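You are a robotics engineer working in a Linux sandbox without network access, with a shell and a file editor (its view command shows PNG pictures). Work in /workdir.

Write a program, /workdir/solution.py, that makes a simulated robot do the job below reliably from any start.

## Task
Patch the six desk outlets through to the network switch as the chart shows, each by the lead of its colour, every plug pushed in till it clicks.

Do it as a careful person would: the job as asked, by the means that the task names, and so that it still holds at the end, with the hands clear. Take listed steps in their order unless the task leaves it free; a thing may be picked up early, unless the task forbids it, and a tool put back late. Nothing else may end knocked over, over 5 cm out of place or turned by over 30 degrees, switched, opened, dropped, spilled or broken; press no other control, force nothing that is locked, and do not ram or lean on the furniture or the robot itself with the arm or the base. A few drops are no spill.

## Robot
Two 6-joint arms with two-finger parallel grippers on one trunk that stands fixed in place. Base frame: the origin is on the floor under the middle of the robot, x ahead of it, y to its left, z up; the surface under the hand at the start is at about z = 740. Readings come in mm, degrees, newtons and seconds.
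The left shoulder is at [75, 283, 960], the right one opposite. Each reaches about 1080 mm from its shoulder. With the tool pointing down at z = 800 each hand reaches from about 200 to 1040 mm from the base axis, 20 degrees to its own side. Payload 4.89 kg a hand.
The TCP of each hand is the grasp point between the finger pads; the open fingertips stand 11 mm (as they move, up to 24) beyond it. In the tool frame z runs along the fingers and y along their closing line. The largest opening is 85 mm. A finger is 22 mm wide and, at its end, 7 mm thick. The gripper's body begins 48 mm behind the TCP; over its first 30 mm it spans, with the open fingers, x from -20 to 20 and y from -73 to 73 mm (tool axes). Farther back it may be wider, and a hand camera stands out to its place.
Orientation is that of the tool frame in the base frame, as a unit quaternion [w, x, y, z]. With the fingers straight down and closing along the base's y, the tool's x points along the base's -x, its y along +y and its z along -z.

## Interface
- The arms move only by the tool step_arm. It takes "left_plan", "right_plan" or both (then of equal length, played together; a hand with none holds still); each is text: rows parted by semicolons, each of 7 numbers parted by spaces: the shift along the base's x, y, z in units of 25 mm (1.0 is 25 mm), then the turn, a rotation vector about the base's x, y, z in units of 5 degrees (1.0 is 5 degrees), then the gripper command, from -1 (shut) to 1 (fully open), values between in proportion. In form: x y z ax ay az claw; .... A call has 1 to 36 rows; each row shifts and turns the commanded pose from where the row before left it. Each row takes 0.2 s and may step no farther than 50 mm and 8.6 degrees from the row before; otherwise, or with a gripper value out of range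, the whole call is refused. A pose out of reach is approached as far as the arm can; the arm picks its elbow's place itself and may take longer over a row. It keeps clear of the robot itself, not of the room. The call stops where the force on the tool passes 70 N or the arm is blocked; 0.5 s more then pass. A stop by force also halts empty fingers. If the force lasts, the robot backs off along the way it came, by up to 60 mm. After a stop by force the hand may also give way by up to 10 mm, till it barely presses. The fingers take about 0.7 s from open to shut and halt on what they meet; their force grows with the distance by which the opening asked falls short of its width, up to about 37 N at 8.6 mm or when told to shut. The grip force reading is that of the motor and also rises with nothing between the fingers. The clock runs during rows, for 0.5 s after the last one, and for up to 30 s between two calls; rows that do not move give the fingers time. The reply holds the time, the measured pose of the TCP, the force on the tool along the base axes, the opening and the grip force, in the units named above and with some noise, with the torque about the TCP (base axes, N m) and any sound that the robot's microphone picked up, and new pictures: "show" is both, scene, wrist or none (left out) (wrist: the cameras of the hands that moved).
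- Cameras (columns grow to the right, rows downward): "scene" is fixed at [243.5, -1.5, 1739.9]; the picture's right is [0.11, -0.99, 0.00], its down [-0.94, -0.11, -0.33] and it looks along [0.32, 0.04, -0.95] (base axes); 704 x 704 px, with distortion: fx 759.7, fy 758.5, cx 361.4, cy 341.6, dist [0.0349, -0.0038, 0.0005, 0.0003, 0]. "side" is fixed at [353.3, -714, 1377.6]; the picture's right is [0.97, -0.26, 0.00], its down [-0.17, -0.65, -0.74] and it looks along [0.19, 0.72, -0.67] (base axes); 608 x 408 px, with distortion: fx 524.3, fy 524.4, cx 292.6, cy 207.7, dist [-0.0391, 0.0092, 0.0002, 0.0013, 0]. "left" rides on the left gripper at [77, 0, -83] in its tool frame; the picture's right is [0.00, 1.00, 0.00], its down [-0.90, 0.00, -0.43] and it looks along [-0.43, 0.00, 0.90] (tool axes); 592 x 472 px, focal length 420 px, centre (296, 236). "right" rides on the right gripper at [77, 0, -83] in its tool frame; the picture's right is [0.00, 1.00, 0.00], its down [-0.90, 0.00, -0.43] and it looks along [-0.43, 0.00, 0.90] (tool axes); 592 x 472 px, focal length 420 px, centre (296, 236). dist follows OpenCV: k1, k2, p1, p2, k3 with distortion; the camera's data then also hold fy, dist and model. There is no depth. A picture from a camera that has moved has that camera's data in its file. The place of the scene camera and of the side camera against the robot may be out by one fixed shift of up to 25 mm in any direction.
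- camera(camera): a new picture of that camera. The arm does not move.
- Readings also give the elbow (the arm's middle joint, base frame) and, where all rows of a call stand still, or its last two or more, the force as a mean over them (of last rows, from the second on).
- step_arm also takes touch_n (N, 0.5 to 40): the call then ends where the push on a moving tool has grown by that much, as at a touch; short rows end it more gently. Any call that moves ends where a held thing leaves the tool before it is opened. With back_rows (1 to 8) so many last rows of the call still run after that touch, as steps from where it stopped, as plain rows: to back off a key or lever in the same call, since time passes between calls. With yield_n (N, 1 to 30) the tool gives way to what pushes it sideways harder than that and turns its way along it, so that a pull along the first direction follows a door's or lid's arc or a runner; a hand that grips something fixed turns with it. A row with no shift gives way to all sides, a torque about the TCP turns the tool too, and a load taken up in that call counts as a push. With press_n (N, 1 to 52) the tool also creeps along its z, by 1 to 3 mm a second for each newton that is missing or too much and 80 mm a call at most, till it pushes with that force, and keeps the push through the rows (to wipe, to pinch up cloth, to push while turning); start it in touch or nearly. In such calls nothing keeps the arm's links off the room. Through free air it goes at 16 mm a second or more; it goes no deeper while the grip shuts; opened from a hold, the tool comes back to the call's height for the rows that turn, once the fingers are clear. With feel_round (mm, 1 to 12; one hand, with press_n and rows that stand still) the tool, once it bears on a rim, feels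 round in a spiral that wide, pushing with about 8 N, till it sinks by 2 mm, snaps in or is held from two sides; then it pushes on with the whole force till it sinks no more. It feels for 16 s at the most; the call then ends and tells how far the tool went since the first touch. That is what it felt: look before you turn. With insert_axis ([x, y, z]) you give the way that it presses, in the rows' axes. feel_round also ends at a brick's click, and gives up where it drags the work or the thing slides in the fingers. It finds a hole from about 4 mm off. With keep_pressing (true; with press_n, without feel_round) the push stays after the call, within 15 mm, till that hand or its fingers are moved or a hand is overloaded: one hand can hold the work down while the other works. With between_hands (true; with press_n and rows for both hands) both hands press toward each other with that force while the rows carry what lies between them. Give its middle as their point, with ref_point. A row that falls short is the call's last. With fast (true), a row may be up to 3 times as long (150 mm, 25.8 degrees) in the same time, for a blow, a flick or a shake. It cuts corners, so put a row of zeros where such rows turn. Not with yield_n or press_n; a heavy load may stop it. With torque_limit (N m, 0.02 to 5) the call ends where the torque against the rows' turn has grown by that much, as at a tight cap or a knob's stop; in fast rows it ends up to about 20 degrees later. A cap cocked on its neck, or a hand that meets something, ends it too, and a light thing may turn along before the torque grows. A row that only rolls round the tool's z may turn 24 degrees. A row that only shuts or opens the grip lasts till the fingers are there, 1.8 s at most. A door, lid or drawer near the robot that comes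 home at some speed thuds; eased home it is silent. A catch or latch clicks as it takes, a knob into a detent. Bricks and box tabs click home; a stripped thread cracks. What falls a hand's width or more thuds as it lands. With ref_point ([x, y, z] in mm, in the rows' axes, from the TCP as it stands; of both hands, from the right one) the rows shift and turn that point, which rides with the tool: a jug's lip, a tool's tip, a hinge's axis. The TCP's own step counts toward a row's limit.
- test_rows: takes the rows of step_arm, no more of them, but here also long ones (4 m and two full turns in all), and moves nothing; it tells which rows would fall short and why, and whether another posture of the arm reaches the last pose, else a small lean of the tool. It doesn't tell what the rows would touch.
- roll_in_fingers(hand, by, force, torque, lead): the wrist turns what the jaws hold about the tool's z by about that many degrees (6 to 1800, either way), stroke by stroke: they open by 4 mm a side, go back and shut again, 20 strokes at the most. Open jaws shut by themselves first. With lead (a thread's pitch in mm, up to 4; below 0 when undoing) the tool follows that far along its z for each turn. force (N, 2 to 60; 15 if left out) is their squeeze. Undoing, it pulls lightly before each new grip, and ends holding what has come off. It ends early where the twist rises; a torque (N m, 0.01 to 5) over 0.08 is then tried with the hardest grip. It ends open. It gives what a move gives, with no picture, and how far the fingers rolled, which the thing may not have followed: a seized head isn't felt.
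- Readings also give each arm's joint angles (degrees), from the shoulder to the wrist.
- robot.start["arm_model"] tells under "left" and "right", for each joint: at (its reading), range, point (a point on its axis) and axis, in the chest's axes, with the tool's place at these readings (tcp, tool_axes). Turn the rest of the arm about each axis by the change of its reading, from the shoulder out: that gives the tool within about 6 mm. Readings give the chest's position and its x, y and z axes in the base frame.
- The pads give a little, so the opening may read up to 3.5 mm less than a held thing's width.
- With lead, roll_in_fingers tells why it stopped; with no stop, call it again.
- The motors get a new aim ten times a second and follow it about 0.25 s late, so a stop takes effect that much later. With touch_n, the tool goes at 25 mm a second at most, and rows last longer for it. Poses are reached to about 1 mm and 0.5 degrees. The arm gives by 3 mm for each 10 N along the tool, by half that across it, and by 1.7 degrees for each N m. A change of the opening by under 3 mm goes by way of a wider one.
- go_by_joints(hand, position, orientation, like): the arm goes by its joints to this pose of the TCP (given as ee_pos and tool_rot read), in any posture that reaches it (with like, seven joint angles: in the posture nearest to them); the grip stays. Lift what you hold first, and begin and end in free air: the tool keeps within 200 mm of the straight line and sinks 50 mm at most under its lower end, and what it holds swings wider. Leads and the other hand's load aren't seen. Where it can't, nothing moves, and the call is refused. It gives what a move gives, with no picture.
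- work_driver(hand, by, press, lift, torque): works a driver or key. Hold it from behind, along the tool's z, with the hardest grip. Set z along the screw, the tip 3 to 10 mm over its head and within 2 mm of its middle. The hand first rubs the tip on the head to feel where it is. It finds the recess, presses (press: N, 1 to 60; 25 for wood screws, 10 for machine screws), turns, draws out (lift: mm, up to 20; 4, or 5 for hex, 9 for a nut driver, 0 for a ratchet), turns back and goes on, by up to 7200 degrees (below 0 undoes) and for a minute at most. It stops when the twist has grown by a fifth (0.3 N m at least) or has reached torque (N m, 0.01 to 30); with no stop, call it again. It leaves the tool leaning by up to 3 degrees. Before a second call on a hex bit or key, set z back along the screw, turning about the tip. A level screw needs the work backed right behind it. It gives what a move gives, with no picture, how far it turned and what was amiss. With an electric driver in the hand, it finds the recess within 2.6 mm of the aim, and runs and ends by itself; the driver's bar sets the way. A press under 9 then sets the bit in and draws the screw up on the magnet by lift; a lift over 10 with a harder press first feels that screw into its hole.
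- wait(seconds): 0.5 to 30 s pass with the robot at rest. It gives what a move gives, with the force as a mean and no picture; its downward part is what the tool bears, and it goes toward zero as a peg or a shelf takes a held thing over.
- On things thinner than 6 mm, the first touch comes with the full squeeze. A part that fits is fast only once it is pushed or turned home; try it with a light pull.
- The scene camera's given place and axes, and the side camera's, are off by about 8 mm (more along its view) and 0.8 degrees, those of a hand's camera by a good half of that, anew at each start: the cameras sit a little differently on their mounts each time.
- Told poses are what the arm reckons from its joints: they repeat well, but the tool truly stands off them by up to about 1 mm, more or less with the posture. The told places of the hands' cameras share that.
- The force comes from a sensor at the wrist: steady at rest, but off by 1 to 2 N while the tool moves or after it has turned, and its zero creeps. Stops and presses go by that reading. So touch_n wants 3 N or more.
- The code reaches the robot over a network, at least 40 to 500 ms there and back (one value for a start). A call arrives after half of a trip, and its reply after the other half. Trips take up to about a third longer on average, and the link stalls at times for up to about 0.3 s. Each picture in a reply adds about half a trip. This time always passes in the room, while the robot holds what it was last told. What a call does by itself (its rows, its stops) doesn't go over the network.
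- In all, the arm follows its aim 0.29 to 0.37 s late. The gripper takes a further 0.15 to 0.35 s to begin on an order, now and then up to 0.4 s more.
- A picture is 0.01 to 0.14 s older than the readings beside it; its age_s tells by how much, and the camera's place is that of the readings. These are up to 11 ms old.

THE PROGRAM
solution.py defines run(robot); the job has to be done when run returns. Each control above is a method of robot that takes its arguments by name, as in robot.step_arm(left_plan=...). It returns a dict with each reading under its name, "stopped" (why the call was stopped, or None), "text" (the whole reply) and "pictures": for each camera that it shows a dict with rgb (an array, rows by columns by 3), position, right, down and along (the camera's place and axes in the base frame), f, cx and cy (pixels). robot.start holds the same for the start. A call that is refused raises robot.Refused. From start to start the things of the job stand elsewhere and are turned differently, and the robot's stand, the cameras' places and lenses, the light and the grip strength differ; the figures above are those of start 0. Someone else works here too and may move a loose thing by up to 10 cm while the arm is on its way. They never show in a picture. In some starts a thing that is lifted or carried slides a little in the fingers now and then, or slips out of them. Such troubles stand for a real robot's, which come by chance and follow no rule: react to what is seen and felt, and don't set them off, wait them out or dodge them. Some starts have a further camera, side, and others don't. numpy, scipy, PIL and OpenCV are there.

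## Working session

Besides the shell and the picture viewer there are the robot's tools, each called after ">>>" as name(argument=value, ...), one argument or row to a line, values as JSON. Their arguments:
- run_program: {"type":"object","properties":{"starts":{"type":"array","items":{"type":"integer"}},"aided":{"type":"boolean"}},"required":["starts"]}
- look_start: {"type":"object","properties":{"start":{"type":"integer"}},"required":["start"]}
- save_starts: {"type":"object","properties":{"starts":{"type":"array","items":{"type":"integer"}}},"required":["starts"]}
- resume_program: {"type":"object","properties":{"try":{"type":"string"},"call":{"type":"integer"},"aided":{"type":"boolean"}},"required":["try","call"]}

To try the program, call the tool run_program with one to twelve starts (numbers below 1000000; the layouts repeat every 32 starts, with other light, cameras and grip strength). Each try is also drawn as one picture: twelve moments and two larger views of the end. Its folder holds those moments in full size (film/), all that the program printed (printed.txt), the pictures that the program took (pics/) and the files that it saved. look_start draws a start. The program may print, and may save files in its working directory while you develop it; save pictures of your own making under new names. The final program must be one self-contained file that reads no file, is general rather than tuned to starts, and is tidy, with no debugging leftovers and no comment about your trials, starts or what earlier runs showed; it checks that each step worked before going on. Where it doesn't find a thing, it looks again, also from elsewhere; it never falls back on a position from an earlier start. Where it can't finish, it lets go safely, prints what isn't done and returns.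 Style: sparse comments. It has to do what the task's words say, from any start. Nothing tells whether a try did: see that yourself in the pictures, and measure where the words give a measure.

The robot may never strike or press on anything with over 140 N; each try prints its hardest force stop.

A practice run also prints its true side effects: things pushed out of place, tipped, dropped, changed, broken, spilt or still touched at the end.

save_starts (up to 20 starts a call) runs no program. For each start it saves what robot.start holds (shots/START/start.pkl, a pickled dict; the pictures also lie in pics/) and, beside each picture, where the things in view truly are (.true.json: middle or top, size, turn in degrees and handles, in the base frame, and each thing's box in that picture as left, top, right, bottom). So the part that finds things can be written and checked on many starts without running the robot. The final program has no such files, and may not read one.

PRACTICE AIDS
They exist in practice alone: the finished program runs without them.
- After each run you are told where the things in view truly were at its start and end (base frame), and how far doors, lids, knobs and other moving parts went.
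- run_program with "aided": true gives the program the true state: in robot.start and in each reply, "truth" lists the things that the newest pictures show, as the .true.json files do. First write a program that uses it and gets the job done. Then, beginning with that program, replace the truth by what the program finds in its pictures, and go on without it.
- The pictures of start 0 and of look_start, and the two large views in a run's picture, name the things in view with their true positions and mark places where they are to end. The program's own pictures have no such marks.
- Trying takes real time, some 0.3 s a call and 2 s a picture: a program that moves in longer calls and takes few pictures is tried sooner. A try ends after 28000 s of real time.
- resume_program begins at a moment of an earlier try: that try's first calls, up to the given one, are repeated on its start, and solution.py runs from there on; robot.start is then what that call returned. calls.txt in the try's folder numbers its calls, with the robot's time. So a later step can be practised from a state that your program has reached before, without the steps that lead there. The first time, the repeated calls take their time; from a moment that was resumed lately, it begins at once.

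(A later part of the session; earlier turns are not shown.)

View /workdir/runs/014_start0/film.png

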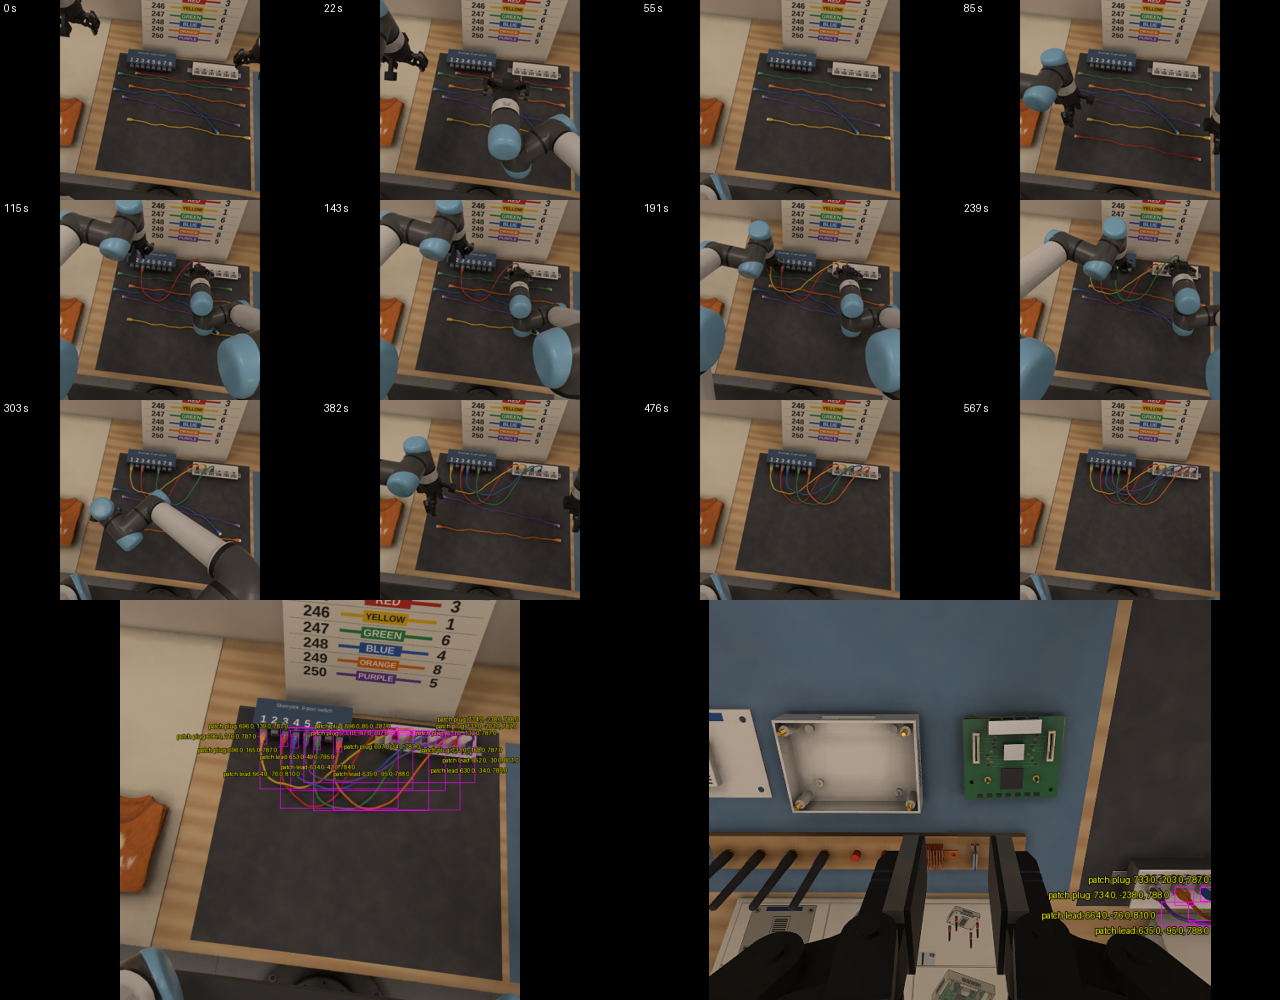

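View /workdir/tmp/a.png

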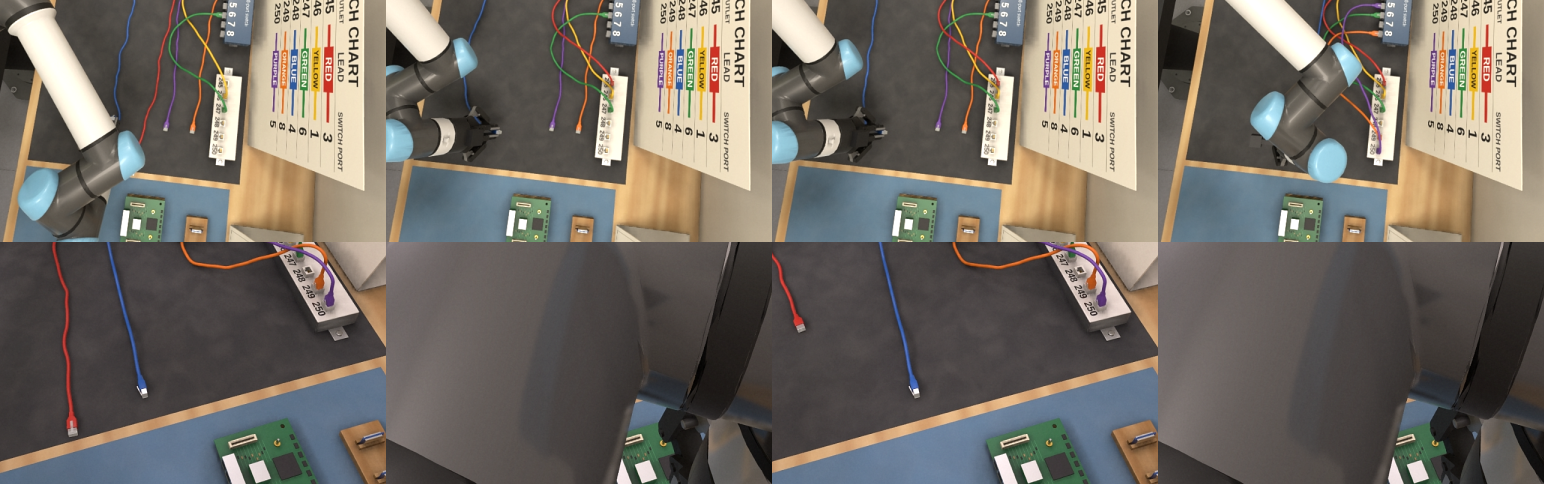

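```bash
cd /workdir && ls src && wc -l src/*.py && cat src/a_base.py src/b_arm.py
```

```text
a_base.py
b_arm.py
c_view.py
d_fixtures.py
e_chart.py
f_leads.py
g_plug.py
h_grasp.py
j_job.py
z_exp.py
   81 src/a_base.py
   86 src/b_arm.py
  114 src/c_view.py
  136 src/d_fixtures.py
   71 src/e_chart.py
  104 src/f_leads.py
  121 src/g_plug.py
   64 src/h_grasp.py
  392 src/j_job.py
   45 src/z_exp.py
 1214 total
"""Patches six desk outlets to a network switch as the chart behind them shows.

The left hand serves the switch and the right hand the outlets. Lengths are in mm, angles in degrees.
A plug's frame has its origin in the middle of the boot's front face, x toward the nose and z toward the latch;
a jack's frame is that of a plug seated in it.
"""
import itertools
import re

import cv2
import numpy as np
from scipy import ndimage, sparse
from scipy.optimize import least_squares, linear_sum_assignment
from scipy.sparse.csgraph import connected_components, dijkstra, minimum_spanning_tree
from scipy.spatial import cKDTree
from scipy.spatial.transform import Rotation

HANDS = ("left", "right")
SIDE = {"left": 1.0, "right": -1.0}
X, Y, Z = np.eye(3)
DOWN = np.diag([-1.0, 1.0, -1.0])


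def unit(v):
    v = np.asarray(v, float)
    return v / max(np.linalg.norm(v), 1e-9)


def turn(vector):
    return Rotation.from_rotvec(np.radians(np.asarray(vector, float))).as_matrix()


def turn_of(matrix):
    return np.degrees(Rotation.from_matrix(matrix).as_rotvec())


def heading(angle):
    return np.array([np.cos(np.radians(angle)), np.sin(np.radians(angle)), 0.0])


def bearing(v):
    return float(np.degrees(np.arctan2(v[1], v[0])))


def wrap(angle):
    return (angle + 180.0) % 360.0 - 180.0


class Pose:
    def __init__(self, p=(0, 0, 0), R=np.eye(3)):
        self.p, self.R = np.array(p, float), np.array(R, float)

    def __matmul__(self, other):
        return Pose(self.p + self.R @ other.p, self.R @ other.R)

    def __call__(self, points):
        return np.asarray(points, float) @ self.R.T + self.p

    def inv(self):
        return Pose(-self.R.T @ self.p, self.R.T)

    def moved(self, shift):
        return Pose(self.p + shift, self.R)


def frame(origin, x, z=Z):
    x = unit(x)
    z = unit(z - x * (x @ z))
    return Pose(origin, np.stack([x, np.cross(z, x), z], 1))


def lean_and_yaw(R):
    """Splits a tool orientation into its lean from straight down (a rotation vector) and its yaw."""
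    axis = np.cross(-Z, R[:, 2])
    lean = unit(axis) * np.degrees(np.arctan2(np.linalg.norm(axis), -R[2, 2]))
    return lean, bearing(-(turn(-lean) @ R)[:, 0])


def tool_pose(p, yaw=0.0, lean=(0, 0, 0)):
    return Pose(p, turn(lean) @ turn(yaw * Z) @ DOWN)


class Arms:
    """Moves the arms and keeps track of the commanded poses, from which each call's rows go on.

    After a free move the record is drawn toward the measured pose, so that small losses don't add up."""

    def __init__(self, robot):
        self.robot, self.reply = robot, robot.start
        self.aim = {h: self.pose(h) for h in HANDS}
        self.gap = {h: 85.0 for h in HANDS}
        self.sounds = {"snap": 0, "pop": 0}

    def pose(self, hand):
        w, x, y, z = self.reply[hand + "_tool_rot"]
        return Pose(self.reply[hand + "_ee_pos"], Rotation.from_quat([x, y, z, w]).as_matrix())

    def force(self, hand):
        return np.array(self.reply[hand + "_wrist_force"], float)

    def opening(self, hand):
        return self.reply[hand + "_opening"]

    def move(self, ways, gaps=None, step=40.0, rest=1, look=False, **options):
        """Takes each hand through its list of poses, as far as they are in reach; returns whether it got there."""
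        self.gap.update(gaps or {})
        ways = {h: w if isinstance(w, list) else [w] for h, w in ways.items()}
        ways.update({h: [self.aim[h]] for h in gaps or {} if h not in ways})
        track = [{h: self.aim[h] for h in ways}]
        for k in range(max(map(len, ways.values()))):
            legs = {h: (track[-1][h], w[min(k, len(w) - 1)]) for h, w in ways.items()}
            count = max(rows_needed(a, b, step) for a, b in legs.values())
            track += [{h: between(a, b, (i + 1) / count) for h, (a, b) in legs.items()} for i in range(count)]
        track += [track[-1]] * rest
        for first in range(0, len(track) - 1, 36):
            part = track[first:first + 37]
            reach = self.in_reach(part)
            if reach < len(part):
                self.play(part[:reach] + [part[reach - 1]], **options)
                return False
            if not self.play(part, show="wrist" if look and first + 37 >= len(track) else "none", **options):
                return False
        for hand in ways:
            if rest and np.linalg.norm(track[-1][hand].p - track[0][hand].p) > 15:
                self.aim[hand] = between(self.aim[hand], self.pose(hand), 0.7)
        return True

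    def in_reach(self, track):
        """How many of a track's poses the arms can follow."""
        if all(np.linalg.norm(track[0][h].p - poses[h].p) < 60 for poses in track for h in poses):
            return len(track)
        text = self.robot.test_rows(**self.plans(track))["text"]
        trace_test(text)
        return min(map(int, re.findall(r"fall short: rows? (\d+)", text)), default=len(track))

    def play(self, track, **options):
        self.reply = self.robot.step_arm(**self.plans(track), **options)
        for sound in self.sounds:
            self.sounds[sound] += len(re.findall("heard:.*" + sound, self.reply["text"]))
        trace_reply(self.reply)
        astray = self.reply["stopped"] or "out of reach" in self.reply["text"]
        self.aim.update({h: self.pose(h) for h in track[-1]} if astray else track[-1])
        return not astray

    def plans(self, track):
        plans = {}
        for hand in track[0]:
            claw = np.clip(self.gap[hand] / 42.5 - 1, -1, 1)
            rows = [[*(b[hand].p - a[hand].p) / 25, *turn_of(b[hand].R @ a[hand].R.T) / 5, claw]
                    for a, b in zip(track, track[1:])]
            plans[hand + "_plan"] = ";".join(" ".join("%.5f" % v for v in row) for row in rows)
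        return plans


def between(a, b, t):
    """Lean and yaw change apart, so that the wrist never winds up."""
    (lean_a, yaw_a), (lean_b, yaw_b) = lean_and_yaw(a.R), lean_and_yaw(b.R)
    return tool_pose(a.p + t * (b.p - a.p), yaw_a + t * (yaw_b - yaw_a), lean_a + t * (lean_b - lean_a))


def rows_needed(a, b, step):
    (lean_a, yaw_a), (lean_b, yaw_b) = lean_and_yaw(a.R), lean_and_yaw(b.R)
    angle = np.hypot(np.linalg.norm(lean_b - lean_a), yaw_b - yaw_a)
    if max(np.linalg.norm(lean_a), np.linalg.norm(lean_b)) > 20:
        angle = max(angle, 0.85 * (np.linalg.norm(lean_b - lean_a) + abs(yaw_b - yaw_a)))
    return max(1, int(np.ceil(max(np.linalg.norm(b.p - a.p) / step, angle / 8))))
```

```bash
cd /workdir && cat src/h_grasp.py src/j_job.py
```

```text
TIP = 24.0
SHUT = 0.0


def grip(slant, camera_ahead, forward=0.0, raised=0.0):
    """The tool's pose against a level plug that it takes from above, with the fingertips just clear of the desk."""
    sine, cosine = np.sin(np.radians(slant)), np.cos(np.radians(slant))
    origin = [forward - TIP * sine - 11 * cosine, 0, TIP * cosine + 11 * abs(sine) - 4.6 + raised]
    return frame(origin, np.array([cosine, 0, sine]) * (1 if camera_ahead else -1), np.array([sine, 0, -cosine]))


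PATCH_GRIP = {"left": grip(0, False, -1.0), "right": grip(36, True, 0.5)}


def hand_outline(gap):
    """Points on the outside of the hand and its camera, in the tool frame."""
    rings = np.array([(TIP, 11, gap / 2 + 7), (-2, 11, gap / 2 + 9), (-14, 14, gap / 2 + 22), (-30, 19, gap / 2 + 38),
                      (-60, 20, 68), (-78, 36, 60), (-150, 45, 45)])
    rings = np.stack([np.interp(np.arange(0, 6.01, 0.25), range(7), column) for column in rings.T], 1)
    body = [(a * x, b * y, z) for z, x, y in rings for a, b in itertools.product((-1, 0, 1), repeat=2)]
    return np.vstack([body, LENS(list(itertools.product((-16, 16), (-16, 16), (-26, 4))))])


def fingertips(gap, width):
    """Points on the ends of the fingers, all the way that they sweep as they shut on a thing."""
    across = np.arange(width / 2 + 1.5, gap / 2 + 7.6, 1.5)
    return np.array([(x, side * y, TIP) for x in np.linspace(-11, 11, 9) for side in (-1, 1) for y in across])


class Handle:
    """A place at which a lead can be taken: a plug, or the cable some way back from one.

    `level` is its frame with z up; `quarters` is how far the lead is rolled there from latch up."""

    def __init__(self, colour, pose, quarters, desks, back=0.0):
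        self.colour, self.pose, self.quarters, self.desks, self.back = colour, pose, quarters, desks, back
        self.level = pose @ Pose(R=turn(-90 * quarters * X))
        self.width = 5.5 if back else 11.0 if quarters % 2 else 13.7

    def opening_for(self, tool, fixtures):
        """The widest opening with which the hand can come down here, or None."""
        for gap in np.array([14, 10, 7]) + max(self.width, 11):
            outline, tips = tool(hand_outline(gap)), tool(fingertips(gap, self.width))
            low = tips[tips[:, 2] < TABLE + 5.7]
            if (min(fixture.distance(outline).min() for fixture in fixtures) > 2 and outline[-8:, 2].min() > TABLE + 25
                    and all((desk.room(low, self.colour) > 0).all() for desk in self.desks)):
                return gap
        return None


class Grasp:
    def __init__(self, handle, tool, gap):
        self.handle, self.tool, self.gap = handle, tool, gap

    def above(self, height):
        return self.tool.moved(height * Z)

    def hold(self, tool):
        """The tool's pose in the plug's frame once the fingers have shut there, which centres the plug between them."""
        found = self.handle.level.inv() @ tool
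        flat = np.array([1.0, 0.0, 1.0])
        return Pose(R=turn(-90 * self.handle.quarters * X)) @ frame(found.p * flat, found.R[:, 0] * flat, found.R[:, 2] * flat)


# Distance, yaw and forward lean of the looks at each fixture.
SIGHTS = {"left": [(280, 0, 0), (210, 0, 22), (190, 55, 30), (180, 0, 40), (230, -55, 30)],
          "right": [(230, 0, 0), (260, 0, 12), (220, 70, 12), (200, 0, 30), (220, -70, 12)]}
PARK = {h: tool_pose([480, 540 * SIDE[h], 1090]) for h in HANDS}
CARRY = TABLE + 200
LEAD_LENGTH = 540.0
LOOP_REACH = 250.0
PECKS = [(0, 0)] + [radius * heading(angle)[1::-1] for radius, count in ((1.8, 6), (3.6, 10))
                    for angle in sorted(np.arange(count) * 360 / count, key=lambda a: -abs(heading(a)[0]))]


def other(hand):
    return HANDS[hand == "left"]


def hanging(end, quarters):
    """How to hold a rolled lead's end so that the lead, laid toward that side, comes to lie latch up."""
    pitch = (0, 30, 85, 30)[quarters]
    return turn((90 * SIDE[end] - 90 * quarters) * Z) @ turn(-pitch * Y) @ turn(90 * quarters * X)


class Job:
    def __init__(self, robot):
        self.arms = Arms(robot)
        self.cameras = {h: Camera() for h in HANDS}
        self.switch, self.outlets = new_switch(), new_outlets()
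        self.fixtures = {"left": self.switch, "right": self.outlets}
        self.jacks, self.loose = {}, {}
        self.offset = {"left": np.array([0, 0, 1.0]), "right": np.array([0, 0, 1.6])}
        self.held, self.desk = {}, None

    @property
    def middle(self):
        return (self.switch.pose.p + self.outlets.pose.p) / 2

    def jack(self, colour, hand):
        return self.fixtures[hand].jack(self.jacks[colour][hand])

    def look(self, ways, gaps=None):
        if not self.arms.move(ways, gaps, rest=2, look=True):
            self.arms.move({h: self.arms.aim[h] for h in ways}, rest=2, look=True)
        trace_pictures(self.arms.reply["pictures"])
        return {h: View(self.arms.reply["pictures"][h], self.cameras[h]) for h in ways}

    def find_fixtures(self):
        """Finds and measures the switch and the outlets; returns each hand's view of their numbers."""
        for x, y in ((700, -30), (760, -130), (640, 70), (780, 70), (620, -130), (700, -30)):
            self.look({h: tool_pose([x, y + 160 * SIDE[h], 1090]) for h in HANDS})
            pictures = self.arms.reply["pictures"]
            for hand, camera in self.cameras.items():
                camera.mount = Pose()
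                camera.balance([pictures[hand]])
            views = [View(pictures[h], self.cameras[h]) for h in HANDS]
            if find_switch(self.switch, views) and find_outlets(self.outlets, views[1:]):
                looks = [self.look(self.sights(k)) for k in range(5)]
                if all(gauge(self.fixtures[h], self.cameras[h], [look[h] for look in looks]) for h in HANDS):
                    return looks[0]
        return None

    def sights(self, index, shift=0.0):
        ways = {}
        for hand, fixture in self.fixtures.items():
            distance, yaw, lean = SIGHTS[hand][index]
            ways[hand] = viewpoint(fixture.pose.p, distance + shift, yaw, [0, -lean, 0])
        return ways

    def read_chart(self, numbers):
        x, y, _ = self.middle
        for back, aside, lean in ((165, 0, 58), (195, 30, 62), (150, -30, 54), (230, 0, 66)):
            numbers = numbers or self.look(self.sights(0, aside))
            view = self.look({"left": tool_pose([x - 165, y + 330, 1060]),
                              "right": tool_pose([x - back, y + aside, 1060], 0, [0, -lean, 0])})["right"]
            rows = chart_rows(view, [x + 130, y, TABLE + 196], self.switch.yaw)
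            if len(rows) == len(COLOURS):
                ports = match_numbers([row[1] for row in rows.values()],
                                      *jack_numbers(self.switch, numbers["left"], [26, 0, 26], (12, 13), True))
                outlets = match_numbers([row[0] for row in rows.values()],
                                        *jack_numbers(self.outlets, numbers["right"], [-15.5, 0, -9], (18, 8), False))
                if ports is not None and outlets is not None:
                    self.jacks = {c: {"left": p, "right": o} for c, p, o in zip(rows, ports, outlets)}
                    self.loose = {c: set(HANDS) for c in rows}
                    return True
            numbers = None
        return False

    def survey(self, shift):
        x, y, _ = self.middle
        views = []
        for depth in np.linspace(x - 105, 360, 2 + (x > 790)):
            views += self.look({h: tool_pose([depth + shift / 2, y + 205 * SIDE[h] + shift, 1100]) for h in HANDS},
                               dict.fromkeys(HANDS, 85.0)).values()
        sheet = Sheet(level([0, y, TABLE + 4]), (-520, 520), (-x - 150, -240), 1.0)
        self.desk = Desk(views, sheet, self.switch, self.outlets)
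        leads = {c: self.desk.lead(c) for c, ends in self.loose.items() if ends}
        trace_desk(self, views, leads)
        return {c: lead for c, lead in leads.items() if lead}

    def nearer_hand(self, point):
        return "left" if point[1] > self.middle[1] else "right"

    def examine(self, colour, plugs):
        """Takes a close look at plugs, each with the hand under whose name it is given."""
        looks = []
        for tip, lean in ((-30, -4), (-8, 24)):
            ways = {h: viewpoint(p.p, 255, 90, [tip, lean * np.sign(500 - p.p[0]), 0]) for h, p in plugs.items()}
            looks.append(self.look({**PARK, **ways} if len(plugs) < 2 and not looks else ways))
        handles = {}
        for hand, near in plugs.items():
            views, sheet = [look[hand] for look in looks], Sheet(level(near.p), (-90, 90), (-90, 90), 0.7)
            desks = [Desk([view], sheet, self.switch, self.outlets) for view in views]
            rough = find_plug(views, desks, colour, near)
            if rough:
                pose, quarters, misfit = fit_plug(views, colour, rough)
                if misfit < 35:
                    handles[hand] = Handle(colour, pose, quarters, desks)
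        return handles

    def plug_handles(self, lead):
        """The lead's loose plugs, by the hand that is to plug each in."""
        plugs = {h: p for h, p in lead.plugs.items() if p and self.switch.distance(p.p) > 35}
        loose = self.loose[lead.colour]
        if len(loose) == 1:
            hand = next(iter(loose))
            jack = self.jack(lead.colour, other(hand)).p
            far = max(HANDS, key=lambda h: np.linalg.norm(lead.line[0 if h == "left" else -1] - jack))
            plugs = {hand: plugs[far]} if far in plugs else {}
        if len(plugs) == 2 and plugs["left"].p[1] - plugs["right"].p[1] > 300:
            return self.examine(lead.colour, plugs)
        found = {h: self.examine(lead.colour, {self.nearer_hand(p.p): p}) for h, p in plugs.items()}
        return {h: next(iter(handle.values())) for h, handle in found.items() if handle}

    def under_loops(self, point):
        """Whether a point lies where the leads that are plugged in already hang."""
        spans = [self.jack(c, h).p[1] for c, ends in self.loose.items() for h in HANDS if h not in ends]
        return bool(spans) and point[0] > self.middle[0] - LOOP_REACH and min(spans) - 20 < point[1] < max(spans) + 30

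    def patch_grasps(self, colour, handles):
        """Grasps from which all the lead's loose plugs can go straight into their jacks, or None."""
        grasps = {}
        for hand in self.loose[colour]:
            handle = handles.get(hand)
            if not handle or handle.quarters or handle.level.R[2, 2] < 0.95:
                return None
            tool = handle.pose @ PATCH_GRIP[hand]
            gap = handle.opening_for(tool, self.fixtures.values())
            trace_if(gap != 27.7 or self.under_loops(handle.pose.p), "  patch grasp", hand, gap, self.under_loops(handle.pose.p))
            if not gap or not -30 < lean_and_yaw(tool.R)[1] < 150 or SIDE[hand] * (tool.p - self.middle)[1] < -100:
                return None
            grasps[hand] = Grasp(handle, tool, gap)
        if len(grasps) == 2:
            left, right = (handles[h].pose.p for h in HANDS)
            if left[1] - right[1] < 300 or self.under_loops(left) or self.under_loops(right):
                return None
        return grasps

    def leading_end(self, handle):
        """The side toward which the handle is to be laid down."""
        loose = self.loose[handle.colour]
        return other(self.nearer_hand(handle.pose.p)) if len(loose) == 2 else next(iter(loose))

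    def moving_grasps(self, lead, handles):
        """The grasps by which the lead can be laid out anew, the best first."""
        options = [(handle, raised, 40 * raised + 100 * self.under_loops(handle.pose.p) + 30 * (end == "right"))
                   for end, handle in handles.items() for raised in (0, max(TABLE + 10.6 - handle.pose.p[2], 1))]
        quarters = {end: handle.quarters for end, handle in handles.items()}
        for end in HANDS if len(self.loose[lead.colour]) == 2 else ():
            line = lead.line if end == "left" else lead.line[::-1]
            roll = quarters.get(end, -quarters.get(other(end), 0) % 4)
            for k in range(25, len(line) // 2, 8):
                pose = frame([*line[k, :2], TABLE + 5.4], line[k - 5] - line[k + 5]) @ Pose([11, 0, 0], turn(90 * roll * X))
                options.append((Handle(lead.colour, pose, roll, [self.desk], 2.0 * k), 0, 300 + 2 * k))
        for handle, raised, _ in sorted(options, key=lambda option: option[2]):
            slant = -40 if handle.quarters == 2 else 0
            tools = [handle.level @ grip(slant, ahead, 0.0 if handle.back else 3.0, raised) for ahead in (False, True)]
            for tool in sorted(tools, key=lambda t: abs(lean_and_yaw(t.R)[1] - 20)):
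                gap = handle.opening_for(tool, self.fixtures.values())
                laying = hanging(self.leading_end(handle), handle.quarters) @ handle.pose.R.T @ tool.R
                if gap and all(abs(lean_and_yaw(R)[1]) < 140 for R in (tool.R, laying)):
                    yield Grasp(handle, tool, gap)
                    break

    def take(self, grasps):
        """Shuts the hands on their handles; returns whether each holds what it should."""
        arms = self.arms
        ways = {h: [g.above(CARRY - g.tool.p[2]), g.above(22)] for h, g in grasps.items()}
        if arms.move({**PARK, **ways}, {h: g.gap for h, g in grasps.items()}, rest=2):
            for hand, grasp in grasps.items():
                if not arms.move({hand: [grasp.above(4), grasp.tool]}, step=4, touch_n=6):
                    arms.move({hand: arms.aim[hand].moved(0.7 * Z)})
        trace("  at", *[(arms.pose(h).p - g.tool.p).round(1) for h, g in grasps.items()])
        if all(np.linalg.norm(arms.pose(h).p - g.tool.p) < 2.8 for h, g in grasps.items()):
            arms.move({}, dict.fromkeys(grasps, SHUT), rest=4)
            trace("  shut", [(arms.opening(h), arms.reply[h + "_finger_force"]) for h in grasps])
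            if all(-3.5 < arms.opening(h) - g.handle.width < 1.5 for h, g in grasps.items()):
                self.held = {h: g.hold(arms.pose(h)) for h, g in grasps.items()}
                return True
        self.let_go({h: g.gap for h, g in grasps.items()})
        return False

    def check_holds(self, colour):
        """Looks at the plugs in the fingers; allows for a small slide, and refuses a large one."""
        for hand, view in self.look({h: self.arms.aim[h] for h in self.held}).items():
            trace_hold(self, hand, colour)
            slide, misfit = slide_in_hand(view, colour, self.plug_pose(hand))
            moved = np.linalg.norm(slide([8, 0, 0]) - [8, 0, 0])
            if misfit > 140 or moved > 7:
                return False
            if moved > 3:
                self.held[hand] = slide.inv() @ self.held[hand]
        return True

    def let_go(self, gaps):
        arms = self.arms
        arms.move({}, gaps, rest=3)
        self.held = {h: hold for h, hold in self.held.items() if h not in gaps}
        clear = {h: arms.aim[h] @ Pose([0, 0, -45]) for h in gaps}
        arms.move({h: [pose, pose.moved(max(CARRY - pose.p[2], 0) * Z)] for h, pose in clear.items()}, step=25)

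    def carry(self, ways, step, rest=1):
        """Moves held plugs through poses of their own; returns whether they are all still held at the end."""
        arrived = self.arms.move({h: [pose @ self.held[h] for pose in way] for h, way in ways.items()}, None, step, rest)
        for hand in [h for h in self.held if self.arms.opening(h) < 2]:
            trace("  lost", hand)
            del self.held[hand]
        return arrived and all(h in self.held for h in ways)

    def plug_pose(self, hand):
        return self.arms.pose(hand) @ self.held[hand].inv()

    def free_strip(self, colour):
        """Where to put the lead's plugs down, in the open on the robot's side of the desk."""
        x, y, _ = self.middle
        loose = self.loose[colour]
        if len(loose) == 2:
            layouts = [{h: [depth, y + aside + 265 * SIDE[h]] for h in HANDS}
                       for depth in np.arange(x - LOOP_REACH - 20, 315, -15) for aside in (0, -25, 25)]
        else:
            hand = next(iter(loose))
            jack = self.jack(colour, other(hand)).p
            layouts = [{hand: jack[:2] + reach * heading(180 - SIDE[hand] * angle)[:2]}
                       for angle in (45, 55, 35, 25) for reach in (410, 380, 350)]

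        def room(layout):
            spots = [[p[0] + u, p[1] + v, TABLE] for p in layout.values() for u in (-25, 0, 25) for v in (-40, 0, 40)]
            return min(self.desk.room(np.array(spots), colour).min(), 30)

        return {h: frame([*p, TABLE + 7], SIDE[h] * Y) for h, p in max(layouts, key=room).items()}

    def lay_out(self, grasp):
        """Draws the lead off the desk by one end, and lays it down straight and latch up."""
        hand, handle = self.nearer_hand(grasp.tool.p), grasp.handle
        trace("  relay", hand, handle.pose.p.round(), "back", handle.back, "q", handle.quarters, "z %.1f" % grasp.tool.p[2], grasp.gap)
        if not self.take({hand: grasp}):
            return False
        colour, end = handle.colour, self.leading_end(handle)
        here, target = self.plug_pose(hand), self.free_strip(colour)[end]
        along, height = SIDE[end] * Y, 60 if handle.quarters else 0
        last = Pose(target.p + height * Z - (handle.back + 0.7 * height) * along, hanging(end, handle.quarters))
        way = [here.moved(45 * Z)]
        if len(self.loose[colour]) == 2:
            drop = LEAD_LENGTH - handle.back + 30
            way += [here.moved([last.p[0] - here.p[0], 0, 70]),
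                    Pose([*(last.p - (drop - height + 30) * along)[:2], TABLE + drop], last.R)]
        else:
            way += [Pose([*(here.p + last.p)[:2] / 2, TABLE + 150], here.R), last.moved(50 * Z)]
        self.carry({hand: way}, step=35, rest=4)
        if hand in self.held and not self.carry({hand: [last]}, step=25) and hand in self.held:
            stuck = self.plug_pose(hand)
            self.carry({hand: [Pose([*stuck.p[:2], last.p[2]], stuck.R)]}, step=25)
        trace_scene(self, handle.quarters)
        self.let_go({hand: 30.0})
        return True

    def put_down(self, colour):
        """Gives up on the plugs in hand and puts them back on the desk."""
        empty = {h: 21.0 for h in HANDS if h not in self.held and self.arms.gap[h] == SHUT}
        if empty:
            self.let_go(empty)
        if self.held:
            targets = self.free_strip(colour)
            if len(self.held) == 1:
                self.arms.move({h: PARK[h] for h in HANDS if h not in self.held})
            lifted = {h: self.plug_pose(h) for h in self.held}
            self.carry({h: [p.moved(max(TABLE + 140 - p.p[2], 0) * Z), targets[h].moved(140 * Z), targets[h]]
                        for h, p in lifted.items()}, step=25)
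            self.let_go({h: 30.0 for h in list(self.held)} or dict.fromkeys(lifted, 30.0))

    def bring_to_jacks(self, colour):
        ways, both = {}, len(self.held) == 2
        covered = any(len(ends) < 2 for c, ends in self.loose.items() if c != colour)
        places = {h: self.plug_pose(h) for h in self.held}
        centre = np.mean([place.p for place in places.values()], 0)
        for hand, here in places.items():
            way = [here.moved(40 * Z + 0.05 * (centre - here.p))]
            if both and covered:
                depth = min(self.middle[0] - LOOP_REACH - 70, centre[0])
                way.append(Pose([depth, way[0].p[1], TABLE + 50], here.R))
            way.append(Pose([*(way[-1].p + 0.1 * (centre - way[-1].p))[:2], TABLE + 170], here.R))
            jack = self.jack(colour, hand) @ Pose(self.offset[hand])
            over = jack @ Pose([-30, 0, 0])
            ways[hand] = way + [Pose([*over.p[:2], TABLE + 170], over.R), over]
        return self.carry(ways, step=30)

    def push(self, hand, aim):
        """Feeds the plug toward a jack in small steps; returns whether it clicked in."""
        arms, axis = self.arms, aim.R[:, 0]
        if not self.carry({hand: [aim @ Pose([-13, 0, 0])]}, step=12, rest=2):
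            return False
        snaps, rest, touch, fed = arms.sounds["snap"], arms.force(hand), None, -6.0
        log = []
        while fed < 12 and self.carry({hand: [aim @ Pose([fed, 0, 0])]}, step=4, rest=0):
            depth, load = aim.inv()(self.plug_pose(hand).p)[0], (rest - arms.force(hand)) @ axis
            log.append("%.1f:%.0f" % (depth, load))
            if arms.sounds["snap"] > snaps:
                trace("  push", hand, *log, "snap")
                return True
            touch = depth if touch is None and load > 3 else touch
            if load > 32 or (load > (11 if depth < -6.2 else 19) and depth < touch + 1.2):
                break
            fed += 2.5
        trace("  push", hand, *log)
        if hand in self.held:
            self.carry({hand: [aim @ Pose([-13, 0, 0])]}, step=8, rest=0)
        return False

    def seat(self, colour, hand):
        jack = self.jack(colour, hand)
        for peck in PECKS:
            if hand not in self.held:
                break
            if self.push(hand, jack @ Pose(self.offset[hand] + [0, *peck])):
                self.loose[colour].remove(hand)
                found = jack.inv()(self.plug_pose(hand).p)
                self.offset[hand][1:] = (self.offset[hand] + found)[1:] / 2
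                trace("  seated", colour, hand, found.round(1), (jack.R.T @ self.arms.force(hand)).round())
                self.arms.move({hand: self.arms.aim[hand].moved(self.arms.pose(hand).p - self.arms.aim[hand].p)}, rest=0)
                self.let_go({hand: 21.0})
                return True
        return False

    def patch(self, colour, grasps):
        if not self.take(grasps):
            return False
        if self.bring_to_jacks(colour) and self.check_holds(colour):
            all(self.seat(colour, hand) for hand in HANDS if hand in grasps)
        self.put_down(colour)
        return True

    def work(self):
        tries, misses = dict.fromkeys(COLOURS, 0), dict.fromkeys(COLOURS, 0)
        for step in range(40):
            if not any(self.loose.values()):
                break
            trace_limit(self, step)
            leads = self.survey(20 * (step % 3 - 1))
            whole = [lead for c, lead in leads.items() if len(self.loose[c]) == 2]
            buried = {c: sum(lead.crossings_under(top) for top in whole if top is not lead) for c, lead in leads.items()}
            order = [c for c in leads if tries[c] < 8]
            if not order:
                break
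            colour = min(order, key=lambda c: (len(self.loose[c]) + buried[c] + tries[c] // 3, self.jacks[c]["right"]))
            lead = leads[colour]
            tries[colour] += 1
            trace("t=%.0f" % self.arms.reply["clock"], colour, sorted(self.loose[colour]), " ".join("%s%d/%d" % (c[0], buried[c], l.length) for c, l in leads.items()))
            handles = self.plug_handles(lead)
            free = not (buried[colour] and len(self.loose[colour]) == 2) and misses[colour] < 2
            grasps = free and self.patch_grasps(colour, handles)
            if grasps:
                taken = self.patch(colour, grasps)
            else:
                options = list(itertools.islice(self.moving_grasps(lead, handles), 1 + misses[colour] // 2))
                taken = bool(options) and self.lay_out(options[-1])
            misses[colour] = 0 if taken else misses[colour] + 1


def run(robot):
    job = Job(robot)
    trace_begin(job)
    numbers = job.find_fixtures()
    if not numbers:
        print("Nothing is patched: the switch and the outlets were not found.")
    elif not job.read_chart(numbers):
        print("Nothing is patched: the chart could not be read.")
    else:
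        job.work()
        for colour, ends in job.loose.items():
            if ends:
                print("Not done: the %s lead is loose at its %s end." % (colour, " and ".join(sorted(ends))))
    job.arms.move(PARK)
    trace_end(job)
```

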